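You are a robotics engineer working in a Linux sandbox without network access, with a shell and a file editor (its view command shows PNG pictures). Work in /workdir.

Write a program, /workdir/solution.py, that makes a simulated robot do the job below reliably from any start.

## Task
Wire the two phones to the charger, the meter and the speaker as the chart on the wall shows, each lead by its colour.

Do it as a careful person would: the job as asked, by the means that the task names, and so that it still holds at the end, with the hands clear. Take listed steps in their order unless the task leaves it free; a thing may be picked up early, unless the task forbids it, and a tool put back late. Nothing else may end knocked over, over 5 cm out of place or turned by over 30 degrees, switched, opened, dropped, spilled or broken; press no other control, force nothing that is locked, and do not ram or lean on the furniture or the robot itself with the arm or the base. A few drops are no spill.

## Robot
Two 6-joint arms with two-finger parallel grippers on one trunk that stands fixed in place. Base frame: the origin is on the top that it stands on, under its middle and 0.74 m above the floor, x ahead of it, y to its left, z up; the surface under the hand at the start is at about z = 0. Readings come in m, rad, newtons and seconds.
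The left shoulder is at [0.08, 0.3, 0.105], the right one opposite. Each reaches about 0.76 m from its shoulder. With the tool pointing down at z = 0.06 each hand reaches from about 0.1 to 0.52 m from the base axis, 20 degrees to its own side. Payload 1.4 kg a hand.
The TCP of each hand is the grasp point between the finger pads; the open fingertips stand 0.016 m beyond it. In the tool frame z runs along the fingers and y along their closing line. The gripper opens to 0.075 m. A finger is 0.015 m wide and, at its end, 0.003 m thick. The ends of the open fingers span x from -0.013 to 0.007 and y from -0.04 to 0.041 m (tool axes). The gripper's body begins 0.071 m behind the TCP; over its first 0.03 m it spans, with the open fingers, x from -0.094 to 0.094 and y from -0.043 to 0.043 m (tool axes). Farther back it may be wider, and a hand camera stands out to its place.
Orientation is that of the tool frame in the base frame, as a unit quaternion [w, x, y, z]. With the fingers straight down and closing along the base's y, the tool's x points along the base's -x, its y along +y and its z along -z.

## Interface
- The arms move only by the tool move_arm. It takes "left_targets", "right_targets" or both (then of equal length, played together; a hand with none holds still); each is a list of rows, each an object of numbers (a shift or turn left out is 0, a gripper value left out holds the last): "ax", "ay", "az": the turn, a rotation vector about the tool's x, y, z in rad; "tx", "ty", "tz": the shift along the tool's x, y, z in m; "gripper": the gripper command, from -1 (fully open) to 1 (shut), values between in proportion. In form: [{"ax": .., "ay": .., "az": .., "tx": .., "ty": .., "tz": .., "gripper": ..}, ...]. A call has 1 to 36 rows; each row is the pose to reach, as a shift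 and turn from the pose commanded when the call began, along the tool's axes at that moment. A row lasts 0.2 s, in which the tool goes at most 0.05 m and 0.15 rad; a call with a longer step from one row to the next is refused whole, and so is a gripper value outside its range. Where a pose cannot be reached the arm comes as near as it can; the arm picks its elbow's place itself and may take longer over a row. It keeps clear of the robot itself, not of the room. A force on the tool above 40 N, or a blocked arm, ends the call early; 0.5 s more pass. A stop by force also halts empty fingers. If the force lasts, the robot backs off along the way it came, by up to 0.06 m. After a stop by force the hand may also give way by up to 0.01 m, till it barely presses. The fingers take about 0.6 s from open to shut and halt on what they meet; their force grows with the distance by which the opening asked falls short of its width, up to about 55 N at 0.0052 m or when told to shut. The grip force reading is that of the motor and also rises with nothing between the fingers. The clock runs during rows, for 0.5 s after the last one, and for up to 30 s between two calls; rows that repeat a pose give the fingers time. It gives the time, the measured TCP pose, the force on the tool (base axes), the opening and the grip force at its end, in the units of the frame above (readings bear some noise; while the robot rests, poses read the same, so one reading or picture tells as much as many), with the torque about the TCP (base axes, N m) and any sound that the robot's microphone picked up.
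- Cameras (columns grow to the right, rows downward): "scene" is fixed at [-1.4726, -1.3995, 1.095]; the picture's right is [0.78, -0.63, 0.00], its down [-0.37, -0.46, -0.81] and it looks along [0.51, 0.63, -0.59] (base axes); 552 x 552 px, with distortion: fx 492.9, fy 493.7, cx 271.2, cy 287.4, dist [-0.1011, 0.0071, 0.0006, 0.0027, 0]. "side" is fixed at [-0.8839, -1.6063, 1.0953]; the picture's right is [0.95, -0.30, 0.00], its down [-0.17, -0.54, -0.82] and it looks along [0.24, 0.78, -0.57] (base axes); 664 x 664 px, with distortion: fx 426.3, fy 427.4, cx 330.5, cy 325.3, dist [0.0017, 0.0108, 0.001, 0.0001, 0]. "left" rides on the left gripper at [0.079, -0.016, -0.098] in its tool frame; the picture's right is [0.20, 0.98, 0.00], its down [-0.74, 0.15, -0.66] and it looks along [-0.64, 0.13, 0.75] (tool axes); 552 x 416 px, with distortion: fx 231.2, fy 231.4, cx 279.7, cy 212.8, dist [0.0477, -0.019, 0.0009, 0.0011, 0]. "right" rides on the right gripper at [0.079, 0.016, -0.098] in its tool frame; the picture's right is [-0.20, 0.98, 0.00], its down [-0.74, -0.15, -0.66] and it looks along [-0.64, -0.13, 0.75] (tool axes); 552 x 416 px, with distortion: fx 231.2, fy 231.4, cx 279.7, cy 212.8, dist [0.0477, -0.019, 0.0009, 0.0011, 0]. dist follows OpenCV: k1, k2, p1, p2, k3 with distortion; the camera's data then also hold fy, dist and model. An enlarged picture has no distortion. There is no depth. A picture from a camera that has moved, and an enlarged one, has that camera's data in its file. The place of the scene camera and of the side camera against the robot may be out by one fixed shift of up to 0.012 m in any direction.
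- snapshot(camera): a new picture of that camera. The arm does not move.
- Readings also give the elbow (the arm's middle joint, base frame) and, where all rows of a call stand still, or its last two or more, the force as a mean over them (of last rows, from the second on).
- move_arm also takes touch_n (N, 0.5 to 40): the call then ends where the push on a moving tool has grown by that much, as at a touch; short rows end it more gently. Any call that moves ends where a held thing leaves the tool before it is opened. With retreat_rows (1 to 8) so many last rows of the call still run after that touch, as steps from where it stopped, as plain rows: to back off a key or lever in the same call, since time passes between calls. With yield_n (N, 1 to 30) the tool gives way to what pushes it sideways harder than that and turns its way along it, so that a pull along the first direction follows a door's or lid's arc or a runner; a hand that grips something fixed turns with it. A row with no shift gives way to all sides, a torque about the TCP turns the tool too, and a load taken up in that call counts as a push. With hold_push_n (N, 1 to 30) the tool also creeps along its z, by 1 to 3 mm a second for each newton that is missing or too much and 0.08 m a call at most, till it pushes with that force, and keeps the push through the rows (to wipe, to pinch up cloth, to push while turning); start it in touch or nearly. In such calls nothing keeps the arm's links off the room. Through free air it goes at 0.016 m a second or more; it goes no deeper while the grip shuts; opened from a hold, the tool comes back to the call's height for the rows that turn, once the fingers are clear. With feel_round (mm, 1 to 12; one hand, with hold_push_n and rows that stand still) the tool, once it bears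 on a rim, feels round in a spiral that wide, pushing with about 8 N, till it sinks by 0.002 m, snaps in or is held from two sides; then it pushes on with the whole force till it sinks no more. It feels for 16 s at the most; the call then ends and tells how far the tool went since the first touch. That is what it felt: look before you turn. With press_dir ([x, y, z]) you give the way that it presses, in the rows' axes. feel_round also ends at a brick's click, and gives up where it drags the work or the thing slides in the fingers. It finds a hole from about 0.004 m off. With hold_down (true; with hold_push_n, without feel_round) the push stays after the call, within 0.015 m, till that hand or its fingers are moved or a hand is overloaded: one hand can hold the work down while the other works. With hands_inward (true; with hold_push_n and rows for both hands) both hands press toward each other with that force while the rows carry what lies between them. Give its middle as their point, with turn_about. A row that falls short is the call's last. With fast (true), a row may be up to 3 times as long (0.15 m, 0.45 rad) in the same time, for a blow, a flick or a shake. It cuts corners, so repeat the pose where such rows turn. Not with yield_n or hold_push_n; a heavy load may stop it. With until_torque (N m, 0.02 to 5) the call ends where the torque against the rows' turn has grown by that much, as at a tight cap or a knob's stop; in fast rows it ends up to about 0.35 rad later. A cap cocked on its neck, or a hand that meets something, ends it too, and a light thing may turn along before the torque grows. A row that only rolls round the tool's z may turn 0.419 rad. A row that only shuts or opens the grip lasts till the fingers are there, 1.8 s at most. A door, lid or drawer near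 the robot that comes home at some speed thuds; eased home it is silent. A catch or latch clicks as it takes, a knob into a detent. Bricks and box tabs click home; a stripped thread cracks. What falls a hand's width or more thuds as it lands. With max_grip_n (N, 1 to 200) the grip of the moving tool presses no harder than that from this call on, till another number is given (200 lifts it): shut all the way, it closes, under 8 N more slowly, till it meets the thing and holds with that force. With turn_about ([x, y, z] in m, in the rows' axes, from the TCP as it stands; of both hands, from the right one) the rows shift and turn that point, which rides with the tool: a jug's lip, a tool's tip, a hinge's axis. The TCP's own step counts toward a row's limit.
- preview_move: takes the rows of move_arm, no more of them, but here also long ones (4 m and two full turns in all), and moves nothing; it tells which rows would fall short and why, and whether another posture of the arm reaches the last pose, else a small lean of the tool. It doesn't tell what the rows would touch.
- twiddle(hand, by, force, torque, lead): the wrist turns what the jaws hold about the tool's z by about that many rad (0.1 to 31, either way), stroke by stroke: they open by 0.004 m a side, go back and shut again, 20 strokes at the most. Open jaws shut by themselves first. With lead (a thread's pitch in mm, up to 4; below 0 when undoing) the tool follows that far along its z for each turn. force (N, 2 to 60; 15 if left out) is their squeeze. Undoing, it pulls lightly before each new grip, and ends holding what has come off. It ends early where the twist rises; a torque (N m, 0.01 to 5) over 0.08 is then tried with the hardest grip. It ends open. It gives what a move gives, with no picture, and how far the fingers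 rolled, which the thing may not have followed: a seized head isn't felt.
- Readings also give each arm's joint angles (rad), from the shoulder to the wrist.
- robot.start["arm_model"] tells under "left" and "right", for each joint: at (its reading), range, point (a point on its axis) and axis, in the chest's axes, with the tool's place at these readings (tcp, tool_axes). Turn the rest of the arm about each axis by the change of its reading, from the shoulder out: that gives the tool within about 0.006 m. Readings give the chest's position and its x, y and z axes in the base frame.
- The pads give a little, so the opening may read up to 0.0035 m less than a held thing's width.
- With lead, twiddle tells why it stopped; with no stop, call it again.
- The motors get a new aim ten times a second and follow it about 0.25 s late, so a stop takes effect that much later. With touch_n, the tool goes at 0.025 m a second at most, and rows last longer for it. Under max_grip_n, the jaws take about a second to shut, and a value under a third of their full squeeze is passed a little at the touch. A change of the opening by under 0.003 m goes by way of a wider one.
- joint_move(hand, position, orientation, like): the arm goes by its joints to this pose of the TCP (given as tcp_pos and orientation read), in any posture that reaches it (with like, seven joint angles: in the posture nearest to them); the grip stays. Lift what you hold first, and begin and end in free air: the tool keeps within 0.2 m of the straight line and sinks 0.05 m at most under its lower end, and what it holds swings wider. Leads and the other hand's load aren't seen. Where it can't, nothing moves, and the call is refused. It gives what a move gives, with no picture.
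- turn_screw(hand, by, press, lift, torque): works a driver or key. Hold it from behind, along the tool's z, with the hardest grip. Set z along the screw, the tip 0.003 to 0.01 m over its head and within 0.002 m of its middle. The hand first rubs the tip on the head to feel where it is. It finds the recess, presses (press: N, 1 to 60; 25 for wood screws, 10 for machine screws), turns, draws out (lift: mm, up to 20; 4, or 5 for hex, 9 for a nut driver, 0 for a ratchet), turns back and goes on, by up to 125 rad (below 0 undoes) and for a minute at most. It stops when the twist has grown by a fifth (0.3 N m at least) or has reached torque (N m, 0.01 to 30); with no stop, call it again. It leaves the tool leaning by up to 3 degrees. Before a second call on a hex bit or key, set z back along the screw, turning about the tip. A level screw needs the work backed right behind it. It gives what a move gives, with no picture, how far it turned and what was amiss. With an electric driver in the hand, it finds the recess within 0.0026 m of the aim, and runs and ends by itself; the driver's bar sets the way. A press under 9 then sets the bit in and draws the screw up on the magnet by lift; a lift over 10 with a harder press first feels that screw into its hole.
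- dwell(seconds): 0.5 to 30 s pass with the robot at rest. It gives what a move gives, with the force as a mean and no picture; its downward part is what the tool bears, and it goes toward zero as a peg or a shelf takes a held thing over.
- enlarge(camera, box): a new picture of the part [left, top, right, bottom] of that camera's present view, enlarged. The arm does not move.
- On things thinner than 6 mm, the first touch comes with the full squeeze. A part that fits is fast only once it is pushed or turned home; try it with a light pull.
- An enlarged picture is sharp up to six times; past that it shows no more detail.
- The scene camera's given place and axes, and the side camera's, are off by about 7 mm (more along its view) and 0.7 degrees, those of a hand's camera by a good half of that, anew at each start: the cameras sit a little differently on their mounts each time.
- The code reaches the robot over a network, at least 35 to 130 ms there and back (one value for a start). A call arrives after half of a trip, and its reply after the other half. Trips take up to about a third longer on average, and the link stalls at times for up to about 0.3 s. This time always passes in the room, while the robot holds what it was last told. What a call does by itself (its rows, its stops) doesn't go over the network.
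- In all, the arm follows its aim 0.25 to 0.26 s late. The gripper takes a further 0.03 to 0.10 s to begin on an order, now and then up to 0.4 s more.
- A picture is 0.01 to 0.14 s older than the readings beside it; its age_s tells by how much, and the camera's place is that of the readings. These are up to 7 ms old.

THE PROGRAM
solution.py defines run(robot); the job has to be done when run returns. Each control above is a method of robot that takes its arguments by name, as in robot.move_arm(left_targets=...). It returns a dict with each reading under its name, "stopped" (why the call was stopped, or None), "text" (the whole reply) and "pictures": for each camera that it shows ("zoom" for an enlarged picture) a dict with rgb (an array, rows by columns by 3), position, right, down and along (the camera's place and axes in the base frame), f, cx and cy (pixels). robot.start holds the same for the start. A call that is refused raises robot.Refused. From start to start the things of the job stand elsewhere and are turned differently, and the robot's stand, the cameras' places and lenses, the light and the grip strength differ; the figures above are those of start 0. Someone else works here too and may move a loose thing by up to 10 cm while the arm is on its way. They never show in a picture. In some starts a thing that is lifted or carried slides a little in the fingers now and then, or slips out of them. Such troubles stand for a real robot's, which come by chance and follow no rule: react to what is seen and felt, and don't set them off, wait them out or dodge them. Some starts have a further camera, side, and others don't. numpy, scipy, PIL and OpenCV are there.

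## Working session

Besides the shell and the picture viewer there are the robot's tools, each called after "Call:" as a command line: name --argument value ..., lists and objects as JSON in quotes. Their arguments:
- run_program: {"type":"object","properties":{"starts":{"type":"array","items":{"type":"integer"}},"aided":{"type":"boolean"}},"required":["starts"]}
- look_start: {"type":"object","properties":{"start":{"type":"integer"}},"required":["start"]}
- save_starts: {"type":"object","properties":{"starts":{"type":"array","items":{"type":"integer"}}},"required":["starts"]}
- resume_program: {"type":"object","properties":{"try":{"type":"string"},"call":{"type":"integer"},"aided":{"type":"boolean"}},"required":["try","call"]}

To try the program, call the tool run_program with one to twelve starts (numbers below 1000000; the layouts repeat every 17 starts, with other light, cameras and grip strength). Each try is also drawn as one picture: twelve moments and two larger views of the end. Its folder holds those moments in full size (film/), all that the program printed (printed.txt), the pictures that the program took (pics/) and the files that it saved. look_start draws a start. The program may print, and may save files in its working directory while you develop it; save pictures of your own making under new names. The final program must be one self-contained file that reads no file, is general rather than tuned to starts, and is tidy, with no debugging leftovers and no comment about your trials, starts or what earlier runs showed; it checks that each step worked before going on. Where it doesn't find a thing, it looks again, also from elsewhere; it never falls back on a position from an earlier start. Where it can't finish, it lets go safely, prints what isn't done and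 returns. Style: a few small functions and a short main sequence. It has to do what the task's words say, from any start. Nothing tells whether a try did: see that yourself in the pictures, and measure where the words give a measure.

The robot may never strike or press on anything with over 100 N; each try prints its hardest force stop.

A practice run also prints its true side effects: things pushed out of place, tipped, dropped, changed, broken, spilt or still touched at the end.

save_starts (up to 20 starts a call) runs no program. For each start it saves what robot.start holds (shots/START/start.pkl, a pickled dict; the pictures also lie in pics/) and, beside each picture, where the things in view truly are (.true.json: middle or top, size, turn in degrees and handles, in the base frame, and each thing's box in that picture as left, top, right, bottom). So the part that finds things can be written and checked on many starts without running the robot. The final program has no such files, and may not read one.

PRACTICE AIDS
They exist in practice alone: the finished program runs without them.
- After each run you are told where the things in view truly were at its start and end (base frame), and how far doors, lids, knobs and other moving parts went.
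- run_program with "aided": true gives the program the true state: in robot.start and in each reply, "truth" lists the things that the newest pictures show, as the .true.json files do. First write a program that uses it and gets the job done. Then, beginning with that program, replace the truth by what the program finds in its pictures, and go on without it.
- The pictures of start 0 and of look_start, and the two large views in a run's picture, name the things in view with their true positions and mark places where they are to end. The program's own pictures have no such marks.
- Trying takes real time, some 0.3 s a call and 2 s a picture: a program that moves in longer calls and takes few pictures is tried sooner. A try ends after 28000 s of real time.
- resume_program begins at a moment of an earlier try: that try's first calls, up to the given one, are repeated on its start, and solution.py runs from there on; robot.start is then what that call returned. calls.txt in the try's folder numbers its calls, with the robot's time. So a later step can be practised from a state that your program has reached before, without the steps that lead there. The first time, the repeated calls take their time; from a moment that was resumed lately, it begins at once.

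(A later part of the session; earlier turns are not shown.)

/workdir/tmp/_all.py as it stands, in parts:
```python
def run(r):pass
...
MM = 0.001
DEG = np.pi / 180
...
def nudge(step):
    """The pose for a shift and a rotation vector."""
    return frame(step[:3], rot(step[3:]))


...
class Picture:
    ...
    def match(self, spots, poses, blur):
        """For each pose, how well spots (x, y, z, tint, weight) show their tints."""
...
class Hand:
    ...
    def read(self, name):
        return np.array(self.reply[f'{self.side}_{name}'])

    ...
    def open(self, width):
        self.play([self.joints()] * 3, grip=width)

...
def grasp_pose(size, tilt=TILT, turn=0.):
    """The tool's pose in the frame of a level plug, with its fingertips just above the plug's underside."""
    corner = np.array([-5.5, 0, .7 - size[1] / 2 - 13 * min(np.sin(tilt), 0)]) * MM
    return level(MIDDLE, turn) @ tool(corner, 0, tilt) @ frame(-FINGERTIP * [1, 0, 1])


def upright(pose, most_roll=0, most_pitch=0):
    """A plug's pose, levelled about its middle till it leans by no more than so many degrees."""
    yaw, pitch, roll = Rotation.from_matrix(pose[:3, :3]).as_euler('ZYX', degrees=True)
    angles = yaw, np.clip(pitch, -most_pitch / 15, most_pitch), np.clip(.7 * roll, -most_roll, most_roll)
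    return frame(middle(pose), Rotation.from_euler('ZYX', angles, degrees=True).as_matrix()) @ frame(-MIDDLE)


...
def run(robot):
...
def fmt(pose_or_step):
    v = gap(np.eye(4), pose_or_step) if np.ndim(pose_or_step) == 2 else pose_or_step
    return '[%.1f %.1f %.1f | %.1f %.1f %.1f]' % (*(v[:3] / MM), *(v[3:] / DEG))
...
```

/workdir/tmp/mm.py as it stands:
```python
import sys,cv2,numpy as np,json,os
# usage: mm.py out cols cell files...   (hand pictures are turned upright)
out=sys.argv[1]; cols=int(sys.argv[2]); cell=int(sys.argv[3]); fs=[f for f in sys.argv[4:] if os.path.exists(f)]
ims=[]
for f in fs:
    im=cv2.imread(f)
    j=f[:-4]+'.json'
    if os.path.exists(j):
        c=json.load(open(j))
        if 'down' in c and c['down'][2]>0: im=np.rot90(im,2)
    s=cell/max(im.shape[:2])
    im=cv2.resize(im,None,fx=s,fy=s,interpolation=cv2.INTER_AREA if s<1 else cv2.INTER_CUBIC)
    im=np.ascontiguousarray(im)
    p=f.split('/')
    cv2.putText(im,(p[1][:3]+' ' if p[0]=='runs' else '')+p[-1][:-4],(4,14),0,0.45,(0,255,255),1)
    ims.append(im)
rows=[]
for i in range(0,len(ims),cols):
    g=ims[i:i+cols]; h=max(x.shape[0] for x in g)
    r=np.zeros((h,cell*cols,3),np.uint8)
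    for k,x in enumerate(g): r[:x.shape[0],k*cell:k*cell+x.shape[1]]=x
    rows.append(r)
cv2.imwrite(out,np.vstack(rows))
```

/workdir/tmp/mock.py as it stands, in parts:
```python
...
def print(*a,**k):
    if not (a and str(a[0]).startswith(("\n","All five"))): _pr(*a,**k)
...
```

View /workdir/tmp/m.jpg

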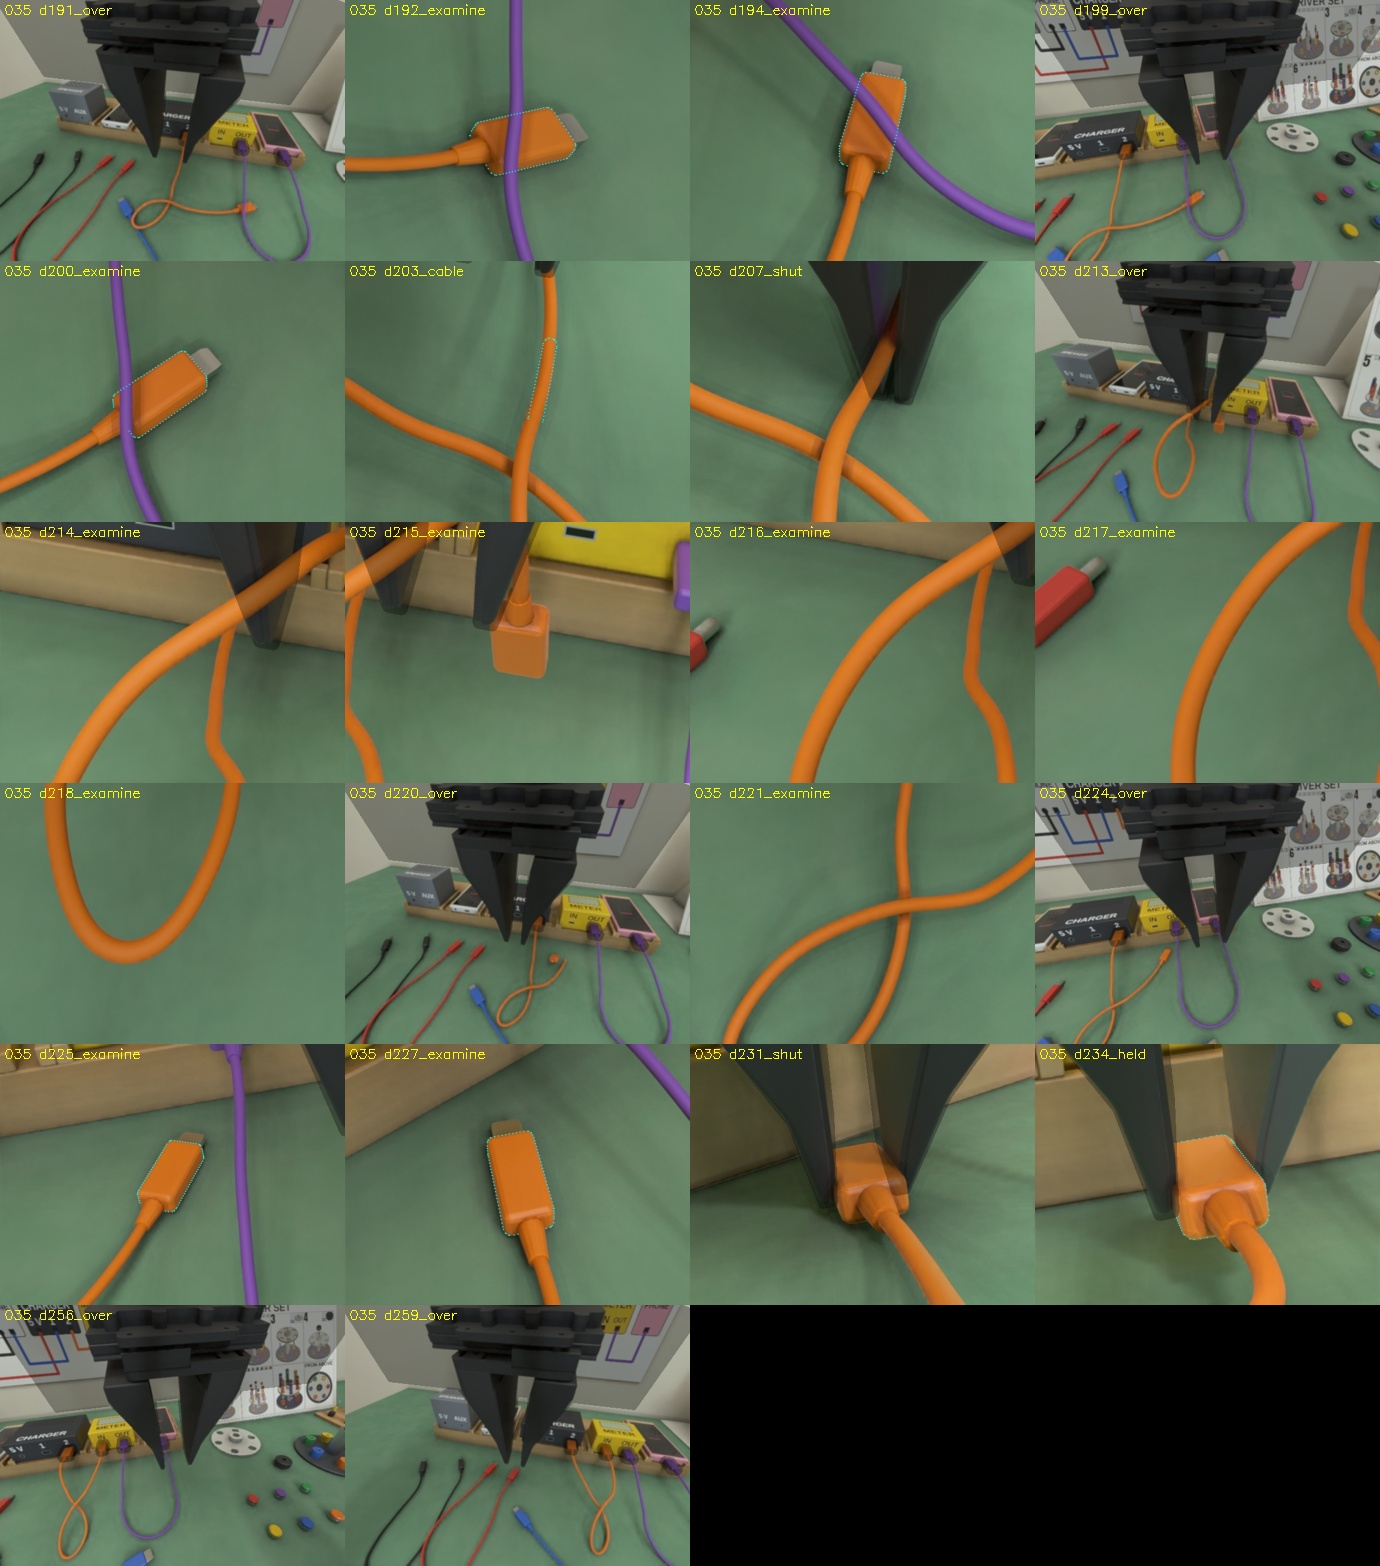

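```bash
cd /workdir; R=runs/035_start182; python3 tmp/mm.py tmp/m.jpg 4 345 $(ls $R/d4*over.jpg $R/d4[89]*held.jpg $R/d5[0-5]*over.jpg $R/d5[0-5]*held.jpg $R/d6[6-9]*over.jpg $R/d7*over.jpg | sort | sed -n '1,40p' | awk 'NR<=16 || NR>=22' | head -20)
```

```text
(no output)
```

View /workdir/tmp/m.jpg

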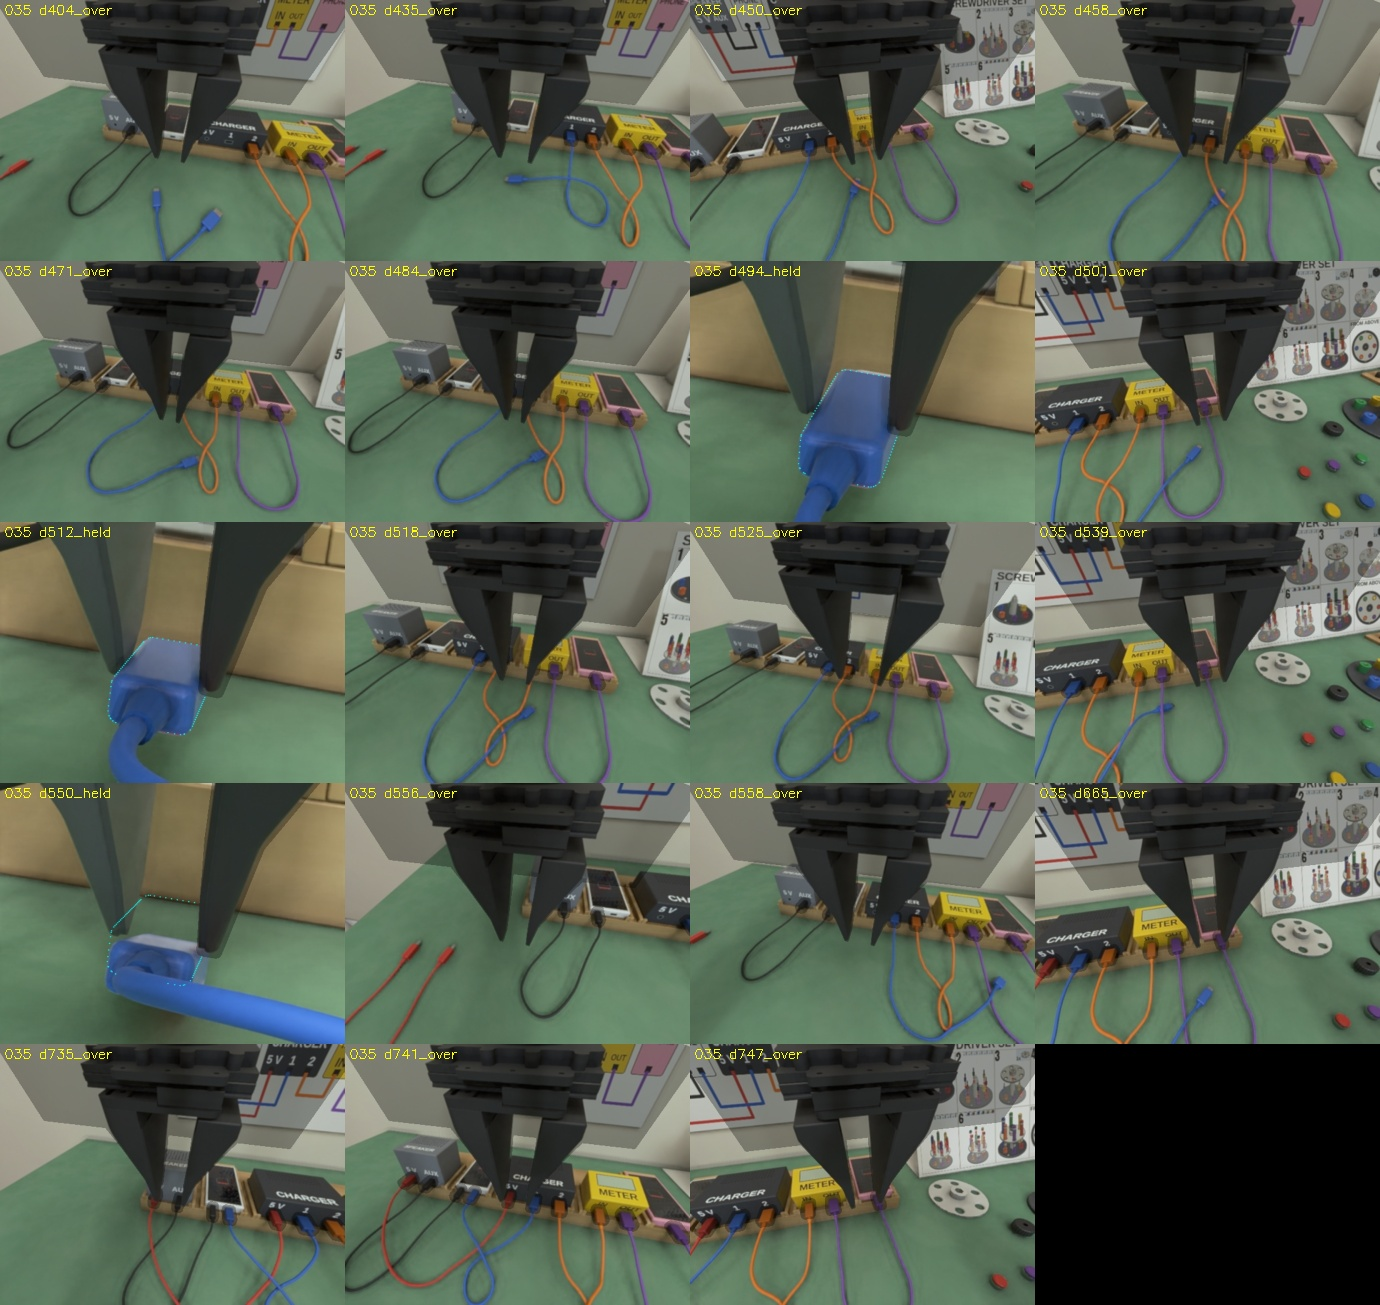

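```bash
cd /workdir; ls -d runs/0[23]* | tr '\n' ' '; ls runs/028_start35 | head -5; cat tmp/lib.py | head -40; cat tmp/mock.py; cat dev/mk.sh dev/final.sh tmp/ev.sh
```

```text
runs/020_start12 runs/020_start16 runs/020_start7 runs/020_start8 runs/021_start12 runs/021_start16 runs/022_start40 runs/022_start41 runs/022_start44 runs/022_start46 runs/023_start34 runs/023_start42 runs/023_start58 runs/023_start63 runs/024_start50 runs/024_start59 runs/024_start75 runs/024_start80 runs/025_start76 runs/025_start85 runs/025_start92 runs/025_start97 runs/026_start76 runs/027_start76 runs/028_start35 runs/028_start37 runs/028_start48 runs/028_start93 runs/029_start19 runs/029_start22 runs/029_start28 runs/029_start52 runs/030_start30 runs/030_start38 runs/030_start43 runs/030_start49 runs/031_start109 runs/031_start114 runs/031_start23 runs/031_start51 runs/031_start61 runs/031_start67 runs/032_start67 runs/033_start67 runs/034_start49 runs/034_start67 runs/035_start170 runs/035_start171 runs/035_start172 runs/035_start173 runs/035_start174 runs/035_start175 runs/035_start177 runs/035_start178 runs/035_start182 runs/035_start183 runs/035_start184 runs/035_start186 calls.txt
d031_chart.jpg
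d033_over.jpg
d035_over.jpg
d038_over.jpg
import sys,os; os.chdir('/workdir')
FILES=[f for f in ('a_geom.py','b_vision.py','c_things.py','d_hand.py','e_find.py','f_handle.py','g_job.py') if os.path.exists('dev/'+f)]
src='def run(r):pass\n'+''.join(open('dev/'+f).read() for f in FILES)+'\nREPLAY=()\n'+open('dev/hook.py').read()
open('tmp/_all.py','w').write(src)
exec(compile(src,'tmp/_all.py','exec'))
class Fake:
    def __init__(s,start): s.start=start
def montage(ims,cols,cell=460,out='tmp/a.png'):
    ims=[cv2.resize(i,(cell,int(cell*i.shape[0]/i.shape[1])),interpolation=cv2.INTER_AREA) for i in ims]
    h=max(i.shape[0] for i in ims); r=np.zeros((h*-(-len(ims)//cols),cell*cols,3),np.uint8)
    for k,i in enumerate(ims): r[k//cols*h:k//cols*h+i.shape[0],k%cols*cell:k%cols*cell+cell]=i
    cv2.imwrite(out,r)
def load_fits(run):
    start,log=pickle.load(open(run+'/log.pkl','rb')); fits=pickle.load(open(run+'/fits.pkl','rb'))
    def pic(f):
        shot=dict(log[f['n']-1][2]['pictures']['zoom']); shot['rgb']=cv2.imdecode(shot['rgb'],1)
        p=Picture(shot,f['pose'].copy(),f['gains']); p.free=np.unpackbits(f['free'])[:p.free.size].reshape(p.free.shape).astype(np.float32); return p
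    return fits,pic
def load_shown(run,*names):
    start,log=pickle.load(open('runs/'+run+'/log.pkl','rb')); out=[]
    for f in pickle.load(open('runs/'+run+'/shown.pkl','rb')):
        if f['name'] in names:
            shot=dict(log[f['n']-1][2]['pictures']['zoom']); shot['rgb']=cv2.imdecode(shot['rgb'],1)
            p=Picture(shot,f['pose'].copy(),f['gains']); p.free=np.unpackbits(f['free'])[:p.free.size].reshape(p.free.shape).astype(np.float32); p.n=f['n']; p.info=f; p.run=run; out.append(p)
    return out
exec(open('/workdir/tmp/lib.py').read())
import json,glob
VERB=len(sys.argv)>1
def layout(s):
    things={}
    for f in glob.glob(f'shots/{s}/pics/*.true.json'):
        for t in json.load(open(f))['things']: things[(t['name'],tuple(t['centre']))]=t
    ref={'test speaker':(.035,.175),'charge meter':(.03,-.166),'pink phone':(.067,-.263),'bench charger':(.045,-.04)}
    o=[np.array(t['centre'][:2])-ref[t['name']] for t in things.values() if t['name'] in ref][0]
    P={}
    for c in LEAD_COLOURS:
        L=[t for t in things.values() if t['name']==c+' lead']
        if L:
            k=np.array(L[0]['corners'])[:,:2]-o; k=k[np.argsort(k[:,0])]; d=unit(k[2:].mean(0)-k[:2].mean(0)); m=k[2:].mean(0)+.022*d
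            n=np.array([-d[1],d[0]]); P[c]=[level([*(m+sg*.027*n),.005],np.arctan2(d[1],d[0]))@frame(-MIDDLE) for sg in (1,-1)]
        else:
            y={'blue':-.265,'orange':.08}[c]; P[c]=[level([-.12,y+sg*.027,.005]) for sg in (1,-1)]
    return o,P
COL=dict(zip(SOCKETS,('red','black','black','blue','red','blue','orange','orange','purple','purple')))
class Mock:
    Refused=KeyError
    def __init__(s,start): s.start=start; s.r=dict(start); s.t=0; s.calls=0; s.pics=0; s.lim=9
    def move_arm(s,max_grip_n=None,**k):
        (key,rows),=k.items(); side=key.split('_')[0]; h=H[side]; assert 1<=len(rows)<=36
        base=h.reading(); last=np.eye(4); q=h.joints()
        for r in rows:
            p=nudge(np.array([r[k] for k in ROW_KEYS])); g=gap(last,p); assert norm(g[:3])<.05 and norm(g[3:])<.15,g; last=p
            q=h.solve(base@p,lambda j:h.forward(j)[0],q); s.lim=min(s.lim,*(q-h.limits[:,0]),*(h.limits[:,1]-q))
            if 'gripper' in r: s.r[side+'_width']=(1-r['gripper'])/2*.075 or W['size'][0]*MM-.0005
        p=base@last; s.r=dict(s.r); s.r[side+'_tcp_pos']=p[:3,3]; s.r[side+'_orientation']=np.roll(Rotation.from_matrix(p[:3,:3]).as_quat(),1)
        s.r[side+'_joint angles']=np.insert(q,2,0); s.t+=.2*len(rows)+.7; s.r['clock']=round(s.t); s.r['stopped']=None; s.calls+=1
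        return s.r
class Pic:
    def __init__(s,pose): s.pose=pose; s.free=np.zeros((4,4),np.float32); s.hsv=np.zeros((4,4,3),np.float32)
    def cover(s,*a): pass
    def pixels(s,p): return p[...,:2]*0
    def match(s,*a): return [1]
def look(s,*a): R.pics+=1; return Pic(s.pose()@s.eye)
Hand.look=look; Hand.hide_fingers=lambda s,p,*a:p; Hand.calibrate_eye=lambda s:None
see_shelf=lambda h,p:True; show=lambda *a:None; chart_colours=lambda p:tuple(COL.values())
LOG=[]
Mock.dwell=lambda s,**k:s.r
_pr=print
def print(*a,**k):
    if not (a and str(a[0]).startswith(("\n","All five"))): _pr(*a,**k)
def say(*a):
    if a[0] in('MOVE','PUT','ORDER'): LOG.append(a)
    if VERB and a[0] in('MOVE','PUT','ORDER','SEATED','WAY','LAID'): print(*a)
def px(p): return tuple(((np.array(p)[:2]-TABLE[0,0,:2])/MM).astype(int)[::-1].tolist())
_TV=TopView
class TopView:
    pixels=staticmethod(_TV.pixels)
    def __init__(s,p): s.pose=p.pose; s.free=np.ones(TABLE.shape[:2])
    def shows(s,c):
        m=np.zeros(TABLE.shape[:2],np.float32); ends=[]
        for n in SOCKETS:
            if COL[n]==c:
                w=socket_pose(n) if n in B.seated else W[n]
                cv2.line(m,px(carry(w,[0,0,0])),px(carry(w,[-.18,0,0])),1,4); cv2.line(m,px(carry(w,[0,0,0])),px(carry(w,[-.026,0,0])),1,12); ends.append(px(carry(w,[-.19,0,0])))
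        cv2.line(m,*ends,1,4); return m
def spot_plugs(p,c,least): return [W[n] for n in SOCKETS if COL[n]==c and n not in B.seated]
def spot_cable(*a): return []
def examine(p,c,kinds,near):
    n=min((n for n in SOCKETS if COL[n]==c and n not in B.seated),key=lambda n:norm(middle(W[n])-near)); k=SOCKETS[n][1]; return Plug(c,k,PLUGS[k][:2],W[n])
def fit(shape,pics,prior,*a): return prior,None,1.
crowded=covered=lambda *a:False
inspect=lambda *a:None
_push=push
def push(bench,tip,length,seat,pose):
    def loc(*a):
        bench.hand.heard='snap'; p=bench.hand.look(); p.pose=shift(.004)@p.pose; return p,True
    bench.locate=loc; ok=_push(bench,tip,length,seat,pose); del bench.locate; return ok
_mp=make_move
def make_move(bench,lead,m):
    W['size']=m.plug.size; W['m']=(lead,m)
    _mp(bench,lead,m); W[m.socket]=level([*W.get('spot',(0,0))[:2],.004])@frame(-MIDDLE)
_pd=put_down
def put_down(*a):
    W['spot']=_pd(*a); return W['spot']
_lay=lay
def lay(hand,landing,side):
    _lay(hand,landing,side); lead,m=W['m']; W[lead.other(m.socket)]=level([*landing[:2],.004],-side*.6)@frame(-MIDDLE); LOG.append(('LAY',landing*1000))
_hp=high_poses
def high_poses(hand,side,*places):
    p=_hp(hand,side,*places)
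    if len(p)<len(places): print('   no high pose',hand.side,side,np.array(places)+hand.errors[18:])
    say('WAY',side,[(round(heading(q)/DEG),round(np.arccos(-q[2,2])/DEG)) for q in p])
    return p
_reach=Hand.reach
def reach(s,t,j):
    try: return _reach(s,t,j)
    except Trouble:
        print("   REACH",[f.name+":%d"%f.lineno for f in traceback.extract_stack()[-5:-1]],s.side,fmt(t),j.round(2),"from",fmt(s.pose()),"leeway",s.leeway(t)); raise
Hand.reach=reach
_B=Bench.__init__
def init(s,robot):
    global H,B; _B(s,robot); H={h.side:h for h in s.hands}; B=s
    for h in s.hands: h.errors[18:20]=O
Bench.__init__=init
VERB=len(sys.argv)==2
for s in map(int,sys.argv[1:] or range(17)):
    O,P=layout(s); W={}
    for c in P:
        for n,p in zip([n for n in SOCKETS if COL[n]==c],P[c]): W[n]=p
    R=Mock(pickle.load(open(f'shots/{s}/start.pkl','rb'))); LOG.clear(); t=time.time(); _main(R)
    print(s,'t',round(R.t),'calls',R.calls,'pics',R.pics,'lim %.2f'%R.lim,'cpu %.0f'%(time.time()-t),' '.join((a[1][:3]+('' if a[5] else '>')+a[6][0]+('' if a[10] is None else '%s%s'%(SOCKETS[a[2]][1][0],a[9][5:]))) if a[0]=='MOVE' else '(%d,%d,%d)'%(a[1][0],a[1][1],a[2]) if a[0]=='PUT' else '<%d,%d>'%tuple(a[1][:2]) if a[0]=='LAY' else '|' for a in LOG))
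#!/bin/sh
# usage: mk.sh [extra.py ...]   builds the development solution.py (with hook)
cd /workdir; (cat dev/a_geom.py dev/b_vision.py dev/c_things.py dev/d_hand.py dev/e_find.py dev/f_handle.py dev/g_job.py; echo "REPLAY=()"; cat /dev/null "$@" dev/hook.py) > solution.py; python3 -c "import solution"
#!/bin/sh
# builds the final solution.py (no hook, no #D lines) into $1
cd /workdir; cat dev/a_geom.py dev/b_vision.py dev/c_things.py dev/d_hand.py dev/e_find.py dev/f_handle.py dev/g_job.py | grep -v '#D$' > ${1:-solution.py}
#!/bin/sh
# key events of a run
grep -E "MOVE|LAID|PUT|SEATED|ORDER|Trying|Laying|Giving|!\[|No loose|Not plugged|All five|Traceback" /workdir/runs/$1/printed.txt | grep -v -E "stops so far|heard: snap|head pan" | cut -c1-${2:-150}
```

```bash
cd /workdir; grep -B6 "has shifted" runs/03[1-5]*/printed.txt | grep -E "held|width|miss" | cut -c1-170
```

```text
runs/035_start182/printed.txt-[489]  miss [4.1 0.3 3.6 | -0.0 0.8 0.0] higher 0
runs/035_start182/printed.txt-[490]  width 12.200000000000001 (13, 8) 7.5
runs/035_start182/printed.txt-[494]  held [-0.3 -0.4 -3.1 | 0.2 -9.3 -1.2] 0.8
runs/035_start182/printed.txt-[507]  miss [3.4 -0.3 3.4 | -0.4 0.6 -0.0] higher 0.0
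runs/035_start182/printed.txt-[508]  width 12.3 (13, 8) 8.1
runs/035_start182/printed.txt-[512]  held [-0.4 0.1 -4.7 | -0.1 0.1 -0.5] 0.7
runs/035_start182/printed.txt-[545]  miss [3.3 -1.2 4.9 | 0.4 0.6 -0.2] higher 0
runs/035_start182/printed.txt-[546]  width 12.200000000000001 (13, 8) 11.9
runs/035_start182/printed.txt-[550]  held [-1.3 0.5 -4.1 | -0.0 3.1 0.3] 0.28
runs/035_start182/printed.txt-[684]  miss [3.4 0.6 4.9 | -0.2 0.6 0.1] higher 0
runs/035_start182/printed.txt-[685]  width 12.3 (13, 8) 12.5
runs/035_start182/printed.txt-[689]  held [1.4 0.3 -3.9 | 1.7 -1.2 -0.2] 0.69
runs/035_start183/printed.txt-[242]  miss [4.3 1.8 2.8 | -0.3 0.7 0.4] higher 0.0
runs/035_start183/printed.txt-[243]  width 9.9 (11, 11) 23.8
runs/035_start183/printed.txt-[247]  held [-2.9 0.3 1.5 | 0.0 -4.2 -0.3] 0.25
```

```bash
cd /workdir; cat > tmp/moves.py <<'EOF'
exec(open('/workdir/tmp/lib.py').read())
import re,glob
def nums(s): return np.array([float(x) for x in re.findall(r'-?\d+\.?\d*',s)])
def pose_of(s):
    v=nums(s); return nudge(np.r_[v[:3]*MM,v[3:]*DEG])
def parse(run):
    out=[]; seated=set(); m=None
    for l in open(run+'/printed.txt'):
        r=re.match(r'\[(\d+)\] MOVE (\w+) (.*) \((\d+), (\d+)\) (\[.*?\]) (True|False) (\w+) (-?\d+) (\d) cost (\S+) (None|\[.*\])',l)
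        if r:
            m=dict(run=run[5:],n=int(r[1]),colour=r[2],socket=r[3],size=(int(r[4]),int(r[5])),pose=pose_of(r[6]),direct=r[7]=='True',side=r[8],tilt=int(r[9])*DEG,turn=np.pi*(r[10]!='0'),cost=float(r[11]),lift=r[12]!='None',seated=set(seated),res='');out.append(m)
        elif m:
            if ' SEATED ' in l: seated.add(l.split('SEATED ')[1].strip()); m['res']+='S'
            elif ' miss [' in l: m['miss']=nums(l.split('miss')[1])
            elif ' held [' in l: m.setdefault('held',nums(l.split('held')[1]))
            elif ' PUT ' in l: m['put']=nums(l.split('PUT')[1]); m['res']+='P'
            elif ' LAID ' in l: m['laid']=nums(l.split('LAID')[1])
            elif l.startswith(('Trying','Laying')): m['res']+='!'+l.split(':')[1].strip()[:40]
            elif 'heard: pop' in l: m['res']+='POP'
    return out
RUNS=[r for r in sorted(glob.glob('runs/0*')) if r[5:8] in ('028','029','030','031','034','035') or r[5:8]>'035']
M=[m for r in RUNS if os.path.exists(r+'/printed.txt') for m in parse(r)]
EOF
cat > tmp/q1.py <<'EOF'
exec(open('/workdir/tmp/moves.py').read())
rows=[]
for m in M:
    if 'miss' in m:
        g=upright(m['pose'],14,30)@grasp_pose(m['size'],m['tilt'],m['turn'])
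        w=g[:3,:3]@m['miss'][:3]; m['w']=w
        if 'held' in m: rows.append((w[2],m['held'][2],m['held'][0],m['held'][4],m['side']=='left',m['pose'][1,3]))
rows=np.array(rows); print(len(M),len(rows)); print('miss z pct',np.percentile([m['w'][2] for m in M if 'w' in m],[0,2,10,25,50,75,90,100]))
print('held z pct',np.percentile(rows[:,1],[0,2,10,25,50,75,90,100])); print(np.corrcoef(rows[:,:2].T), np.polyfit(rows[:,0],rows[:,1],1))
for m in M:
    if 'w' in m and m['w'][2]<-3.6: print(m['run'],m['n'],m['side'],m['colour'],m['size'],fmt(m['pose']),round(m['tilt']/DEG),m['w'].round(1),m.get('held'),m['res'])
EOF
python3 tmp/q1.py
```

```text
594 328
miss z pct [-29.79  -7.36  -4.31  -3.09  -2.15  -1.47  -0.94   3.26]
held z pct [-6.   -3.39 -1.8  -0.9  -0.4  -0.1   0.2   1.5 ]
[[1.   0.58]
 [0.58 1.  ]] [0.48 0.46]
028_start35 379 left orange (16, 9) [-104.5 -78.1 3.7 | 0.2 0.4 -11.1] 40 [-0.1  1.4 -4.2] [-0.2   0.2  -0.6   0.2  -0.7  -0.    0.97] S
028_start35 408 left orange (13, 8) [-85.9 -162.6 3.6 | 0.9 0.8 -28.9] 40 [ 0.5  0.9 -5.8] [ 0.2   0.2  -1.6   0.2  -0.3   0.1   0.98] S
028_start37 398 right purple (13, 8) [-61.1 -174.0 2.5 | 0.3 0.0 -3.1] 22 [-0.9  0.4 -4.5] None P
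028_start48 70 left black (10, 10) [-43.9 202.0 5.1 | -2.4 6.3 58.5] 22 [ -4.3  -3.3 -22.7] None !the fingers do not close on one black pl
028_start48 184 left red (11, 11) [-51.4 32.0 5.2 | 0.6 0.2 -23.2] 22 [-0.3  0.  -4.4] None P
028_start93 301 right red (11, 11) [-14.9 -101.6 4.8 | 0.8 -0.6 52.9] 40 [-0.8 -1.7 -7.3] None P
028_start93 356 left red (11, 11) [-83.3 86.1 5.1 | 0.4 0.7 28.8] 40 [-3.7  1.6 -4.5] [-3.6  -0.3  -3.3   0.3  -2.1  -1.    0.69] S
028_start93 416 right blue (16, 9) [-107.3 -70.8 4.7 | -1.1 1.1 8.3] 40 [-0.3 -0.6 -4.5] [ 0.3   0.   -0.9   0.4  -1.2   0.2   0.94] S
028_start93 532 left orange (16, 9) [-106.2 -88.9 4.1 | -0.2 0.9 12.6] 40 [-0.8  1.8 -4.7] [-3.   -0.2  -1.4   0.6  -1.5  -0.5   0.96] S
028_start93 561 right orange (13, 8) [-67.5 -155.5 4.0 | 0.4 0.3 -18.3] 40 [-0.4  0.4 -4.6] [-0.8  -0.1  -3.5  -0.3  -0.9  -0.7   0.84] S
029_start19 43 left orange (16, 9) [-45.6 95.4 4.9 | -1.4 0.4 6.4] 22 [-1.9 -0.3 -8. ] None P
029_start19 70 left black (10, 10) [-51.3 210.8 4.9 | -3.5 -1.1 -25.5] 22 [-3.1 -1.2 -6.7] None P
029_start22 43 left black (10, 10) [-85.4 127.5 4.5 | -0.1 -2.4 -25.4] 22 [-1.   1.3 -3.7] None P
029_start22 132 left orange (16, 9) [-81.5 85.1 4.5 | -0.7 0.7 31.1] 22 [-1.5  1.4 -4.7] None P
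029_start22 159 left red (11, 11) [-112.2 -11.4 4.6 | 0.2 0.1 -7.8] 22 [ 0.1  0.5 -4.4] None P
029_start22 301 right blue (13, 8) [-134.0 69.4 3.3 | 0.6 1.5 59.5] 40 [-2.3 -2.  -5.1] [-2.9  -0.   -5.4  -0.7   2.1   0.1   0.83] !one blue plug has shifted in the fingersP
029_start22 317 right blue (13, 8) [-100.4 32.0 4.0 | -2.4 1.2 38.0] 40 [ 0.1 -0.3 -4.3] [ 2.1   0.   -1.7   0.2  -0.5   0.2   0.69] S
029_start22 463 right orange (13, 8) [-93.3 -71.0 5.4 | 25.5 -6.1 -44.6] 40 [-0.6 -2.1 -4.1] [ 0.8  -0.   -1.    1.2  -2.8  -0.1   0.79] S
029_start28 265 left blue (13, 8) [-108.2 -254.7 2.5 | -0.7 0.6 18.1] 22 [-0.2  0.3 -4.3] None P
029_start52 453 left orange (16, 9) [-109.8 -95.4 3.2 | -0.5 1.1 16.5] 40 [-0.5  0.5 -3.7] [-2.6   0.2  -0.3   0.4  -0.3  -0.    0.95] S
029_start52 490 left orange (13, 8) [-65.1 -160.5 3.8 | 0.2 0.6 -21.8] 40 [-0.4 -0.1 -4.2] [ 1.1   0.2  -0.7  -0.4  -1.6   0.3   0.96] S
030_start30 200 left red (11, 11) [-49.7 -37.4 5.2 | 0.5 0.6 -63.5] 22 [ 0.5  1.6 -4. ] None P
030_start30 220 left red (11, 11) [-121.2 -15.5 4.5 | -0.1 0.3 9.3] 40 [-0.1  1.3 -4.6] [-1.4  -0.   -1.9   0.2  -1.8  -0.7   0.92] S
030_start30 305 right blue (16, 9) [-138.7 -9.6 4.2 | -1.1 1.2 -2.8] 40 [-0.8 -0.9 -4. ] [-2.1   0.2  -1.2  -0.1  -0.8   0.4   0.83] S
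030_start30 528 left orange (16, 9) [-109.9 -112.4 3.9 | -0.3 0.5 12.7] 40 [-0.9  0.9 -5.1] [-2.4   0.1  -3.2   1.   -1.3  -0.3   0.93] S
030_start38 361 right purple (13, 8) [-57.5 -175.1 4.7 | -1.3 1.2 11.3] 22 [-2.4 -1.9 -3.7] None P
030_start38 473 left orange (16, 9) [-109.9 -91.4 4.4 | -0.3 0.5 14.6] 40 [ 0.1  1.7 -4.9] [-0.4  -0.   -1.1  -0.1  -1.7  -0.7   0.98] S
030_start38 511 right orange (13, 8) [-69.6 -162.8 3.8 | 0.5 2.2 -22.1] 40 [-0.4  1.9 -4.6] [-0.8   0.1  -2.4  -0.   -3.    0.1   0.85] S
030_start43 156 left red (11, 11) [-56.6 2.9 4.9 | -0.6 0.2 7.2] 22 [-0.5  0.6 -4.1] None P
030_start43 306 left blue (16, 9) [-94.5 -76.6 3.9 | 0.9 0.6 -43.5] 40 [ 0.5  0.3 -3.6] [ 0.2  0.  -1.6  0.  -0.2 -0.3  1. ] S
030_start43 486 left orange (13, 8) [-68.8 -160.2 3.6 | 0.5 1.1 -22.0] 40 [-0.6  0.7 -4.6] [ 0.9   0.1  -2.    0.   -1.3  -0.1   0.97] S
030_start49 223 left red (11, 11) [-97.2 -84.6 4.5 | 0.6 1.4 -10.6] 22 [-0.8  2.  -4.2] None P
030_start49 327 left red (11, 11) [-176.7 37.5 5.8 | -0.2 4.6 -122.1] 40 [-0.5  0.  -3.7] [-0.1  -0.1  -6.    2.3  -2.7  -0.5   0.61] !one red plug has shifted in the fingersP
030_start49 457 right blue (13, 8) [-126.2 54.2 3.3 | -4.2 1.8 55.2] 40 [-1.6 -0.7 -4.6] [-0.8   0.1  -4.7   0.5  -1.7   0.8   0.63] !one blue plug has shifted in the fingersP
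030_start49 474 right blue (13, 8) [-153.1 68.2 3.4 | -4.5 2.6 47.4] 40 [-0.1 -0.  -4.5] [ 3.8  -0.1  -2.9   0.3  -0.8   0.2   0.63] S
030_start49 518 right purple (13, 8) [-57.7 -179.9 3.5 | -1.0 0.7 13.3] 22 [-0.6 -0.2 -3.8] None P
031_start109 70 left black (10, 10) [-42.9 114.5 6.3 | 2.3 1.6 45.3] 22 [-3.3 -0.1 -8. ] None P
031_start109 403 left blue (13, 8) [-63.8 -239.2 4.7 | -0.1 1.6 -2.7] 22 [-0.7  1.7 -5.2] None P
031_start109 504 left purple (16, 9) [-104.9 386.0 4.7 | -0.3 2.1 -12.8] 22 [-2.  -0.2 -4.7] None P
031_start114 302 left red (11, 11) [-75.8 95.5 4.4 | -2.1 2.3 -29.6] 40 [-2.1  1.7 -4.3] None P
031_start114 454 left orange (16, 9) [-107.9 391.1 4.8 | -0.6 0.0 -0.4] 22 [ 0.1 -0.4 -3.8] None P
031_start114 510 left orange (13, 8) [-106.4 -198.7 3.7 | 1.3 -0.2 -60.5] 40 [-1.7  1.6 -6. ] None P
031_start23 486 left orange (13, 8) [-61.6 -157.7 3.0 | 1.3 1.5 -19.3] 40 [-0.3  0.2 -4.4] [-0.1   0.   -0.9  -0.1  -0.8  -0.5   0.98] S
031_start51 165 right red (11, 11) [-38.7 -65.5 5.5 | -0.1 0.0 17.9] 22 [-0.5 -0.1 -4.1] None P
031_start51 219 left red (11, 11) [-64.0 67.2 5.2 | 0.0 0.9 16.5] 40 [-1.4  1.2 -4.4] [ 0.8   0.   -1.3   0.2  -2.6  -0.4   0.91] S
031_start51 305 right blue (13, 8) [-152.7 37.6 2.3 | 2.0 1.0 -7.9] 40 [-0.1 -1.2 -3.8] [ 2.   -0.1  -0.2  -0.3  -1.9  -0.1   0.72] S
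031_start51 338 left blue (16, 9) [-118.5 -29.8 3.1 | 2.1 0.1 -47.4] 40 [-0.3  0.2 -4.2] [ 0.8   0.1  -2.   -0.2  -0.5   0.1   0.97] S
031_start61 260 left blue (16, 9) [-144.2 -281.1 3.1 | 0.1 0.4 -32.9] 22 [-0.6  2.2 -5.2] None P
031_start61 350 right purple (13, 8) [-30.6 -166.1 4.1 | -0.6 0.0 15.0] 22 [ 0.5 -0.9 -4.2] None P
031_start67 42 right purple (13, 8) [-28.1 -160.0 3.8 | -1.5 0.2 8.6] 22 [-2.   0.1 -5. ] None P
031_start67 160 left black (10, 10) [-49.1 205.7 5.6 | -1.8 -0.4 -33.1] 22 [ -2.2   0.5 -14.1] None !the fingers do not close on one black pl
031_start67 468 left orange (16, 9) [-108.6 -85.6 3.5 | -0.6 0.4 16.0] 40 [-1.5  1.3 -4.2] [-3.8  -0.1  -0.2   0.6  -1.2  -0.5   0.99] S
034_start49 43 left orange (13, 8) [-80.9 38.2 3.7 | -0.1 0.7 -21.0] 22 [-1.6  2.3 -4.6] None P
034_start49 355 left red (11, 11) [-73.8 4.7 4.5 | 0.4 -0.3 -49.8] 40 [ 0.3 -0.9 -4.3] [ 2.2   0.1  -2.1  -0.   -1.1  -0.1   0.89] S
034_start49 487 right purple (13, 8) [-58.1 -180.1 3.6 | -0.9 0.7 15.0] 22 [ 0.4  0.7 -4.1] None P
034_start67 108 left black (10, 10) [-64.3 -26.6 4.5 | -2.1 2.2 -36.8] 40 [-1.   0.3 -3.7] [-1.    0.1   0.2  -0.1   0.3  -0.1   0.59] S
034_start67 150 right purple (13, 8) [-28.1 -160.1 3.5 | -2.0 0.3 8.6] 22 [-0.5 -0.7 -4.3] None P
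034_start67 474 left orange (16, 9) [-115.1 -81.4 3.3 | -0.7 0.7 17.9] 40 [-2.   1.9 -4.3] [-3.3  -0.1   0.    0.8  -1.7  -0.5   0.97] S
034_start67 508 right orange (13, 8) [-61.6 -152.4 2.9 | 0.2 0.5 -17.5] 40 [-1.  0. -4.] [-0.3  -0.1  -1.4   0.   -1.2  -0.3   0.93] S
035_start170 275 right orange (13, 8) [-101.6 -95.5 3.5 | -1.2 0.7 15.6] 40 [-1.3 -0.5 -3.6] [-0.5  -0.   -0.5   0.2  -1.    0.1   0.96] S
035_start170 367 left purple (16, 9) [-162.8 -34.4 1.9 | -1.2 -0.2 4.0] 22 [-0.9  0.8 -6.4] None P
035_start170 412 right blue (13, 8) [-152.2 36.2 3.5 | 0.9 0.9 -7.9] 40 [-1.2 -1.  -5. ] [ 0.   0.2 -3.  -0.6 -1.7  0.2  0.8] S
035_start171 619 left orange (13, 8) [-65.7 -160.5 3.7 | 0.2 1.2 -20.1] 40 [-0.9  1.1 -6.5] [ 1.2   0.1  -1.3  -0.2  -1.8  -0.1   0.95] S
035_start172 70 left black (10, 10) [-51.1 210.5 5.0 | -2.5 -0.7 -25.3] 22 [-3.9 -0.9 -8.1] None P
035_start172 515 left orange (13, 8) [-73.5 -167.3 3.9 | 0.4 0.7 -26.3] 40 [-0.5  0.9 -5.3] [-1.3   0.   -2.9   0.   -0.5  -0.6   0.84] S
035_start173 473 left orange (16, 9) [-104.4 -78.9 2.8 | 0.2 0.0 -7.6] 40 [-0.6  0.9 -4.5] [-1.9  0.1 -0.7  0.3 -0.1  0.1  1. ] S
035_start174 174 left red (11, 11) [-111.9 -62.1 4.2 | 0.1 0.8 -0.3] 22 [ 0.5  0.5 -3.8] None P
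035_start174 227 left red (11, 11) [-73.3 70.0 4.9 | 0.8 1.2 21.7] 40 [-0.8  0.6 -4.1] [ 0.8  -0.1  -2.    0.   -2.6  -0.6   0.76] S
035_start174 369 right purple (13, 8) [-59.3 -174.3 3.6 | -1.3 -0.1 9.0] 22 [-1.5 -0.6 -4.2] None P
035_start174 508 left orange (16, 9) [-113.9 -83.3 3.7 | -0.7 0.4 20.5] 40 [ 0.2  1.9 -4. ] [-1.2   0.    0.1   0.6  -2.3  -0.3   0.97] S
035_start175 92 left black (10, 10) [-79.9 96.8 3.0 | -1.0 -2.3 -7.9] 40 [ 0.7 -0.4 -3.6] None P
035_start177 315 left orange (13, 8) [-44.1 -129.9 4.4 | 0.6 3.6 1.5] 40 [-0.1  1.6 -4.8] [-0.2  -0.   -1.5   0.2  -0.4  -0.1   0.76] S
035_start177 390 right blue (13, 8) [-62.8 -239.5 3.7 | -1.7 0.9 -2.8] 22 [-1.7 -0.7 -6.7] None P
035_start177 409 left blue (16, 9) [-106.5 -177.8 3.3 | -0.1 0.2 -17.2] 22 [-0.6  2.  -4.4] None P
035_start177 575 right purple (13, 8) [-69.7 -279.3 3.2 | 0.9 0.4 -19.8] 40 [-0.2  0.1 -4.1] [-1.4   0.1  -2.6  -0.3  -1.3   0.3   0.78] S
035_start177 638 left red (11, 11) [-8.2 -37.4 3.9 | -6.1 15.5 -47.5] 40 [ -0.2  15.1 -26.6] None !the fingers do not close on one red plug
035_start177 649 left red (4, 4) [-59.7 20.5 2.0 | 0.0 0.0 -30.0] 5 [-0.2 -0.1 -7.6] None P
035_start177 662 left red (11, 11) [-28.4 167.2 8.0 | 48.8 17.4 39.1] 40 [ -0.4  -0.5 -29.8] None !the fingers do not close on one red plug
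035_start177 673 left red (11, 11) [-30.5 168.4 8.4 | 28.8 11.9 42.7] 40 [ -3.6   5.1 -16.6] None P
035_start177 757 left red (4, 4) [-151.5 40.3 2.0 | 0.0 0.0 60.0] 5 [-0.2  1.5 -3.6] None P
035_start178 285 left red (11, 11) [-70.8 -20.8 4.4 | -0.3 0.2 60.2] 22 [-0.8  0.2 -4.2] None P
035_start178 491 left orange (16, 9) [-105.9 -59.4 3.2 | 0.2 0.2 -7.2] 40 [-0.4  1.3 -4.2] [-2.   0.1 -0.3  0.2 -0.1 -0.3  1. ] S
035_start182 200 left orange (4, 4) [-134.0 -118.0 2.0 | 0.0 0.0 -90.0] 5 [-0.4  0.5 -3.8] None P
035_start182 225 right orange (13, 8) [-28.5 -162.8 3.3 | 1.3 2.2 -24.0] 40 [-0.6 -0.8 -4.2] [-1.5  -0.1  -0.3  -0.4  -2.4  -0.2   0.93] S
035_start182 485 left blue (13, 8) [-102.6 -122.5 3.6 | 6.8 9.6 -43.9] 40 [-1.   1.6 -5.1] [-0.3 -0.4 -3.1  0.2 -9.3 -1.2  0.8] !one blue plug has shifted in the fingersP
035_start182 502 left blue (13, 8) [-78.1 -238.1 2.5 | 4.6 6.2 -44.2] 40 [-0.9  0.6 -4.7] [-0.4  0.1 -4.7 -0.1  0.1 -0.5  0.7] !one blue plug has shifted in the fingersP
035_start182 540 left blue (13, 8) [-51.6 -192.4 1.4 | 13.6 24.5 -52.6] 40 [-2.2  1.  -5.5] [-1.3   0.5  -4.1  -0.    3.1   0.3   0.28] !one blue plug has shifted in the fingersP
035_start182 679 left blue (13, 8) [-77.2 -227.9 1.2 | 14.2 7.5 -44.0] 40 [ 0.4  1.4 -5.8] [ 1.4   0.3  -3.9   1.7  -1.2  -0.2   0.69] !one blue plug has shifted in the fingersP
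035_start183 70 left black (10, 10) [-52.1 203.2 5.1 | -2.8 -0.4 -32.7] 22 [-2.   0.  -9.2] None P
035_start183 238 left red (11, 11) [-131.1 90.7 4.7 | -1.1 1.0 53.5] 40 [-2.4 -0.2 -4.9] [-2.9   0.3   1.5   0.   -4.2  -0.3   0.25] !one red plug has shifted in the fingersP
035_start183 500 left orange (16, 9) [-114.3 -102.8 4.1 | -0.5 0.6 16.8] 40 [-0.6  1.  -3.9] [-3.4  -0.1  -0.4  -0.3  -1.1  -0.6   0.91] S
035_start184 70 left black (10, 10) [-44.1 200.2 5.5 | -1.7 6.4 58.1] 22 [ -3.3  -2.3 -24.4] None !the fingers do not close on one black pl
035_start184 371 right purple (13, 8) [-58.2 -175.9 2.9 | -0.5 -0.1 0.6] 22 [ 0.9 -0.4 -4.8] None P
035_start184 481 left orange (16, 9) [-116.7 -88.4 3.6 | -0.6 0.3 20.6] 40 [-0.3  1.5 -4.6] [-1.7  -0.   -0.2   0.3  -1.3  -0.3   0.95] S
035_start186 140 right purple (13, 8) [-27.7 -160.3 2.8 | -4.5 0.3 8.6] 22 [ 0.8 -1.9 -4.1] None P
035_start186 241 left orange (13, 8) [-91.1 26.7 4.0 | -1.3 2.1 -12.7] 22 [ 0.2  0.5 -4.4] None P
035_start186 267 left red (11, 11) [-17.4 -128.9 6.2 | 0.0 0.1 18.3] 40 [-1.7  2.5 -7.4] None P
```

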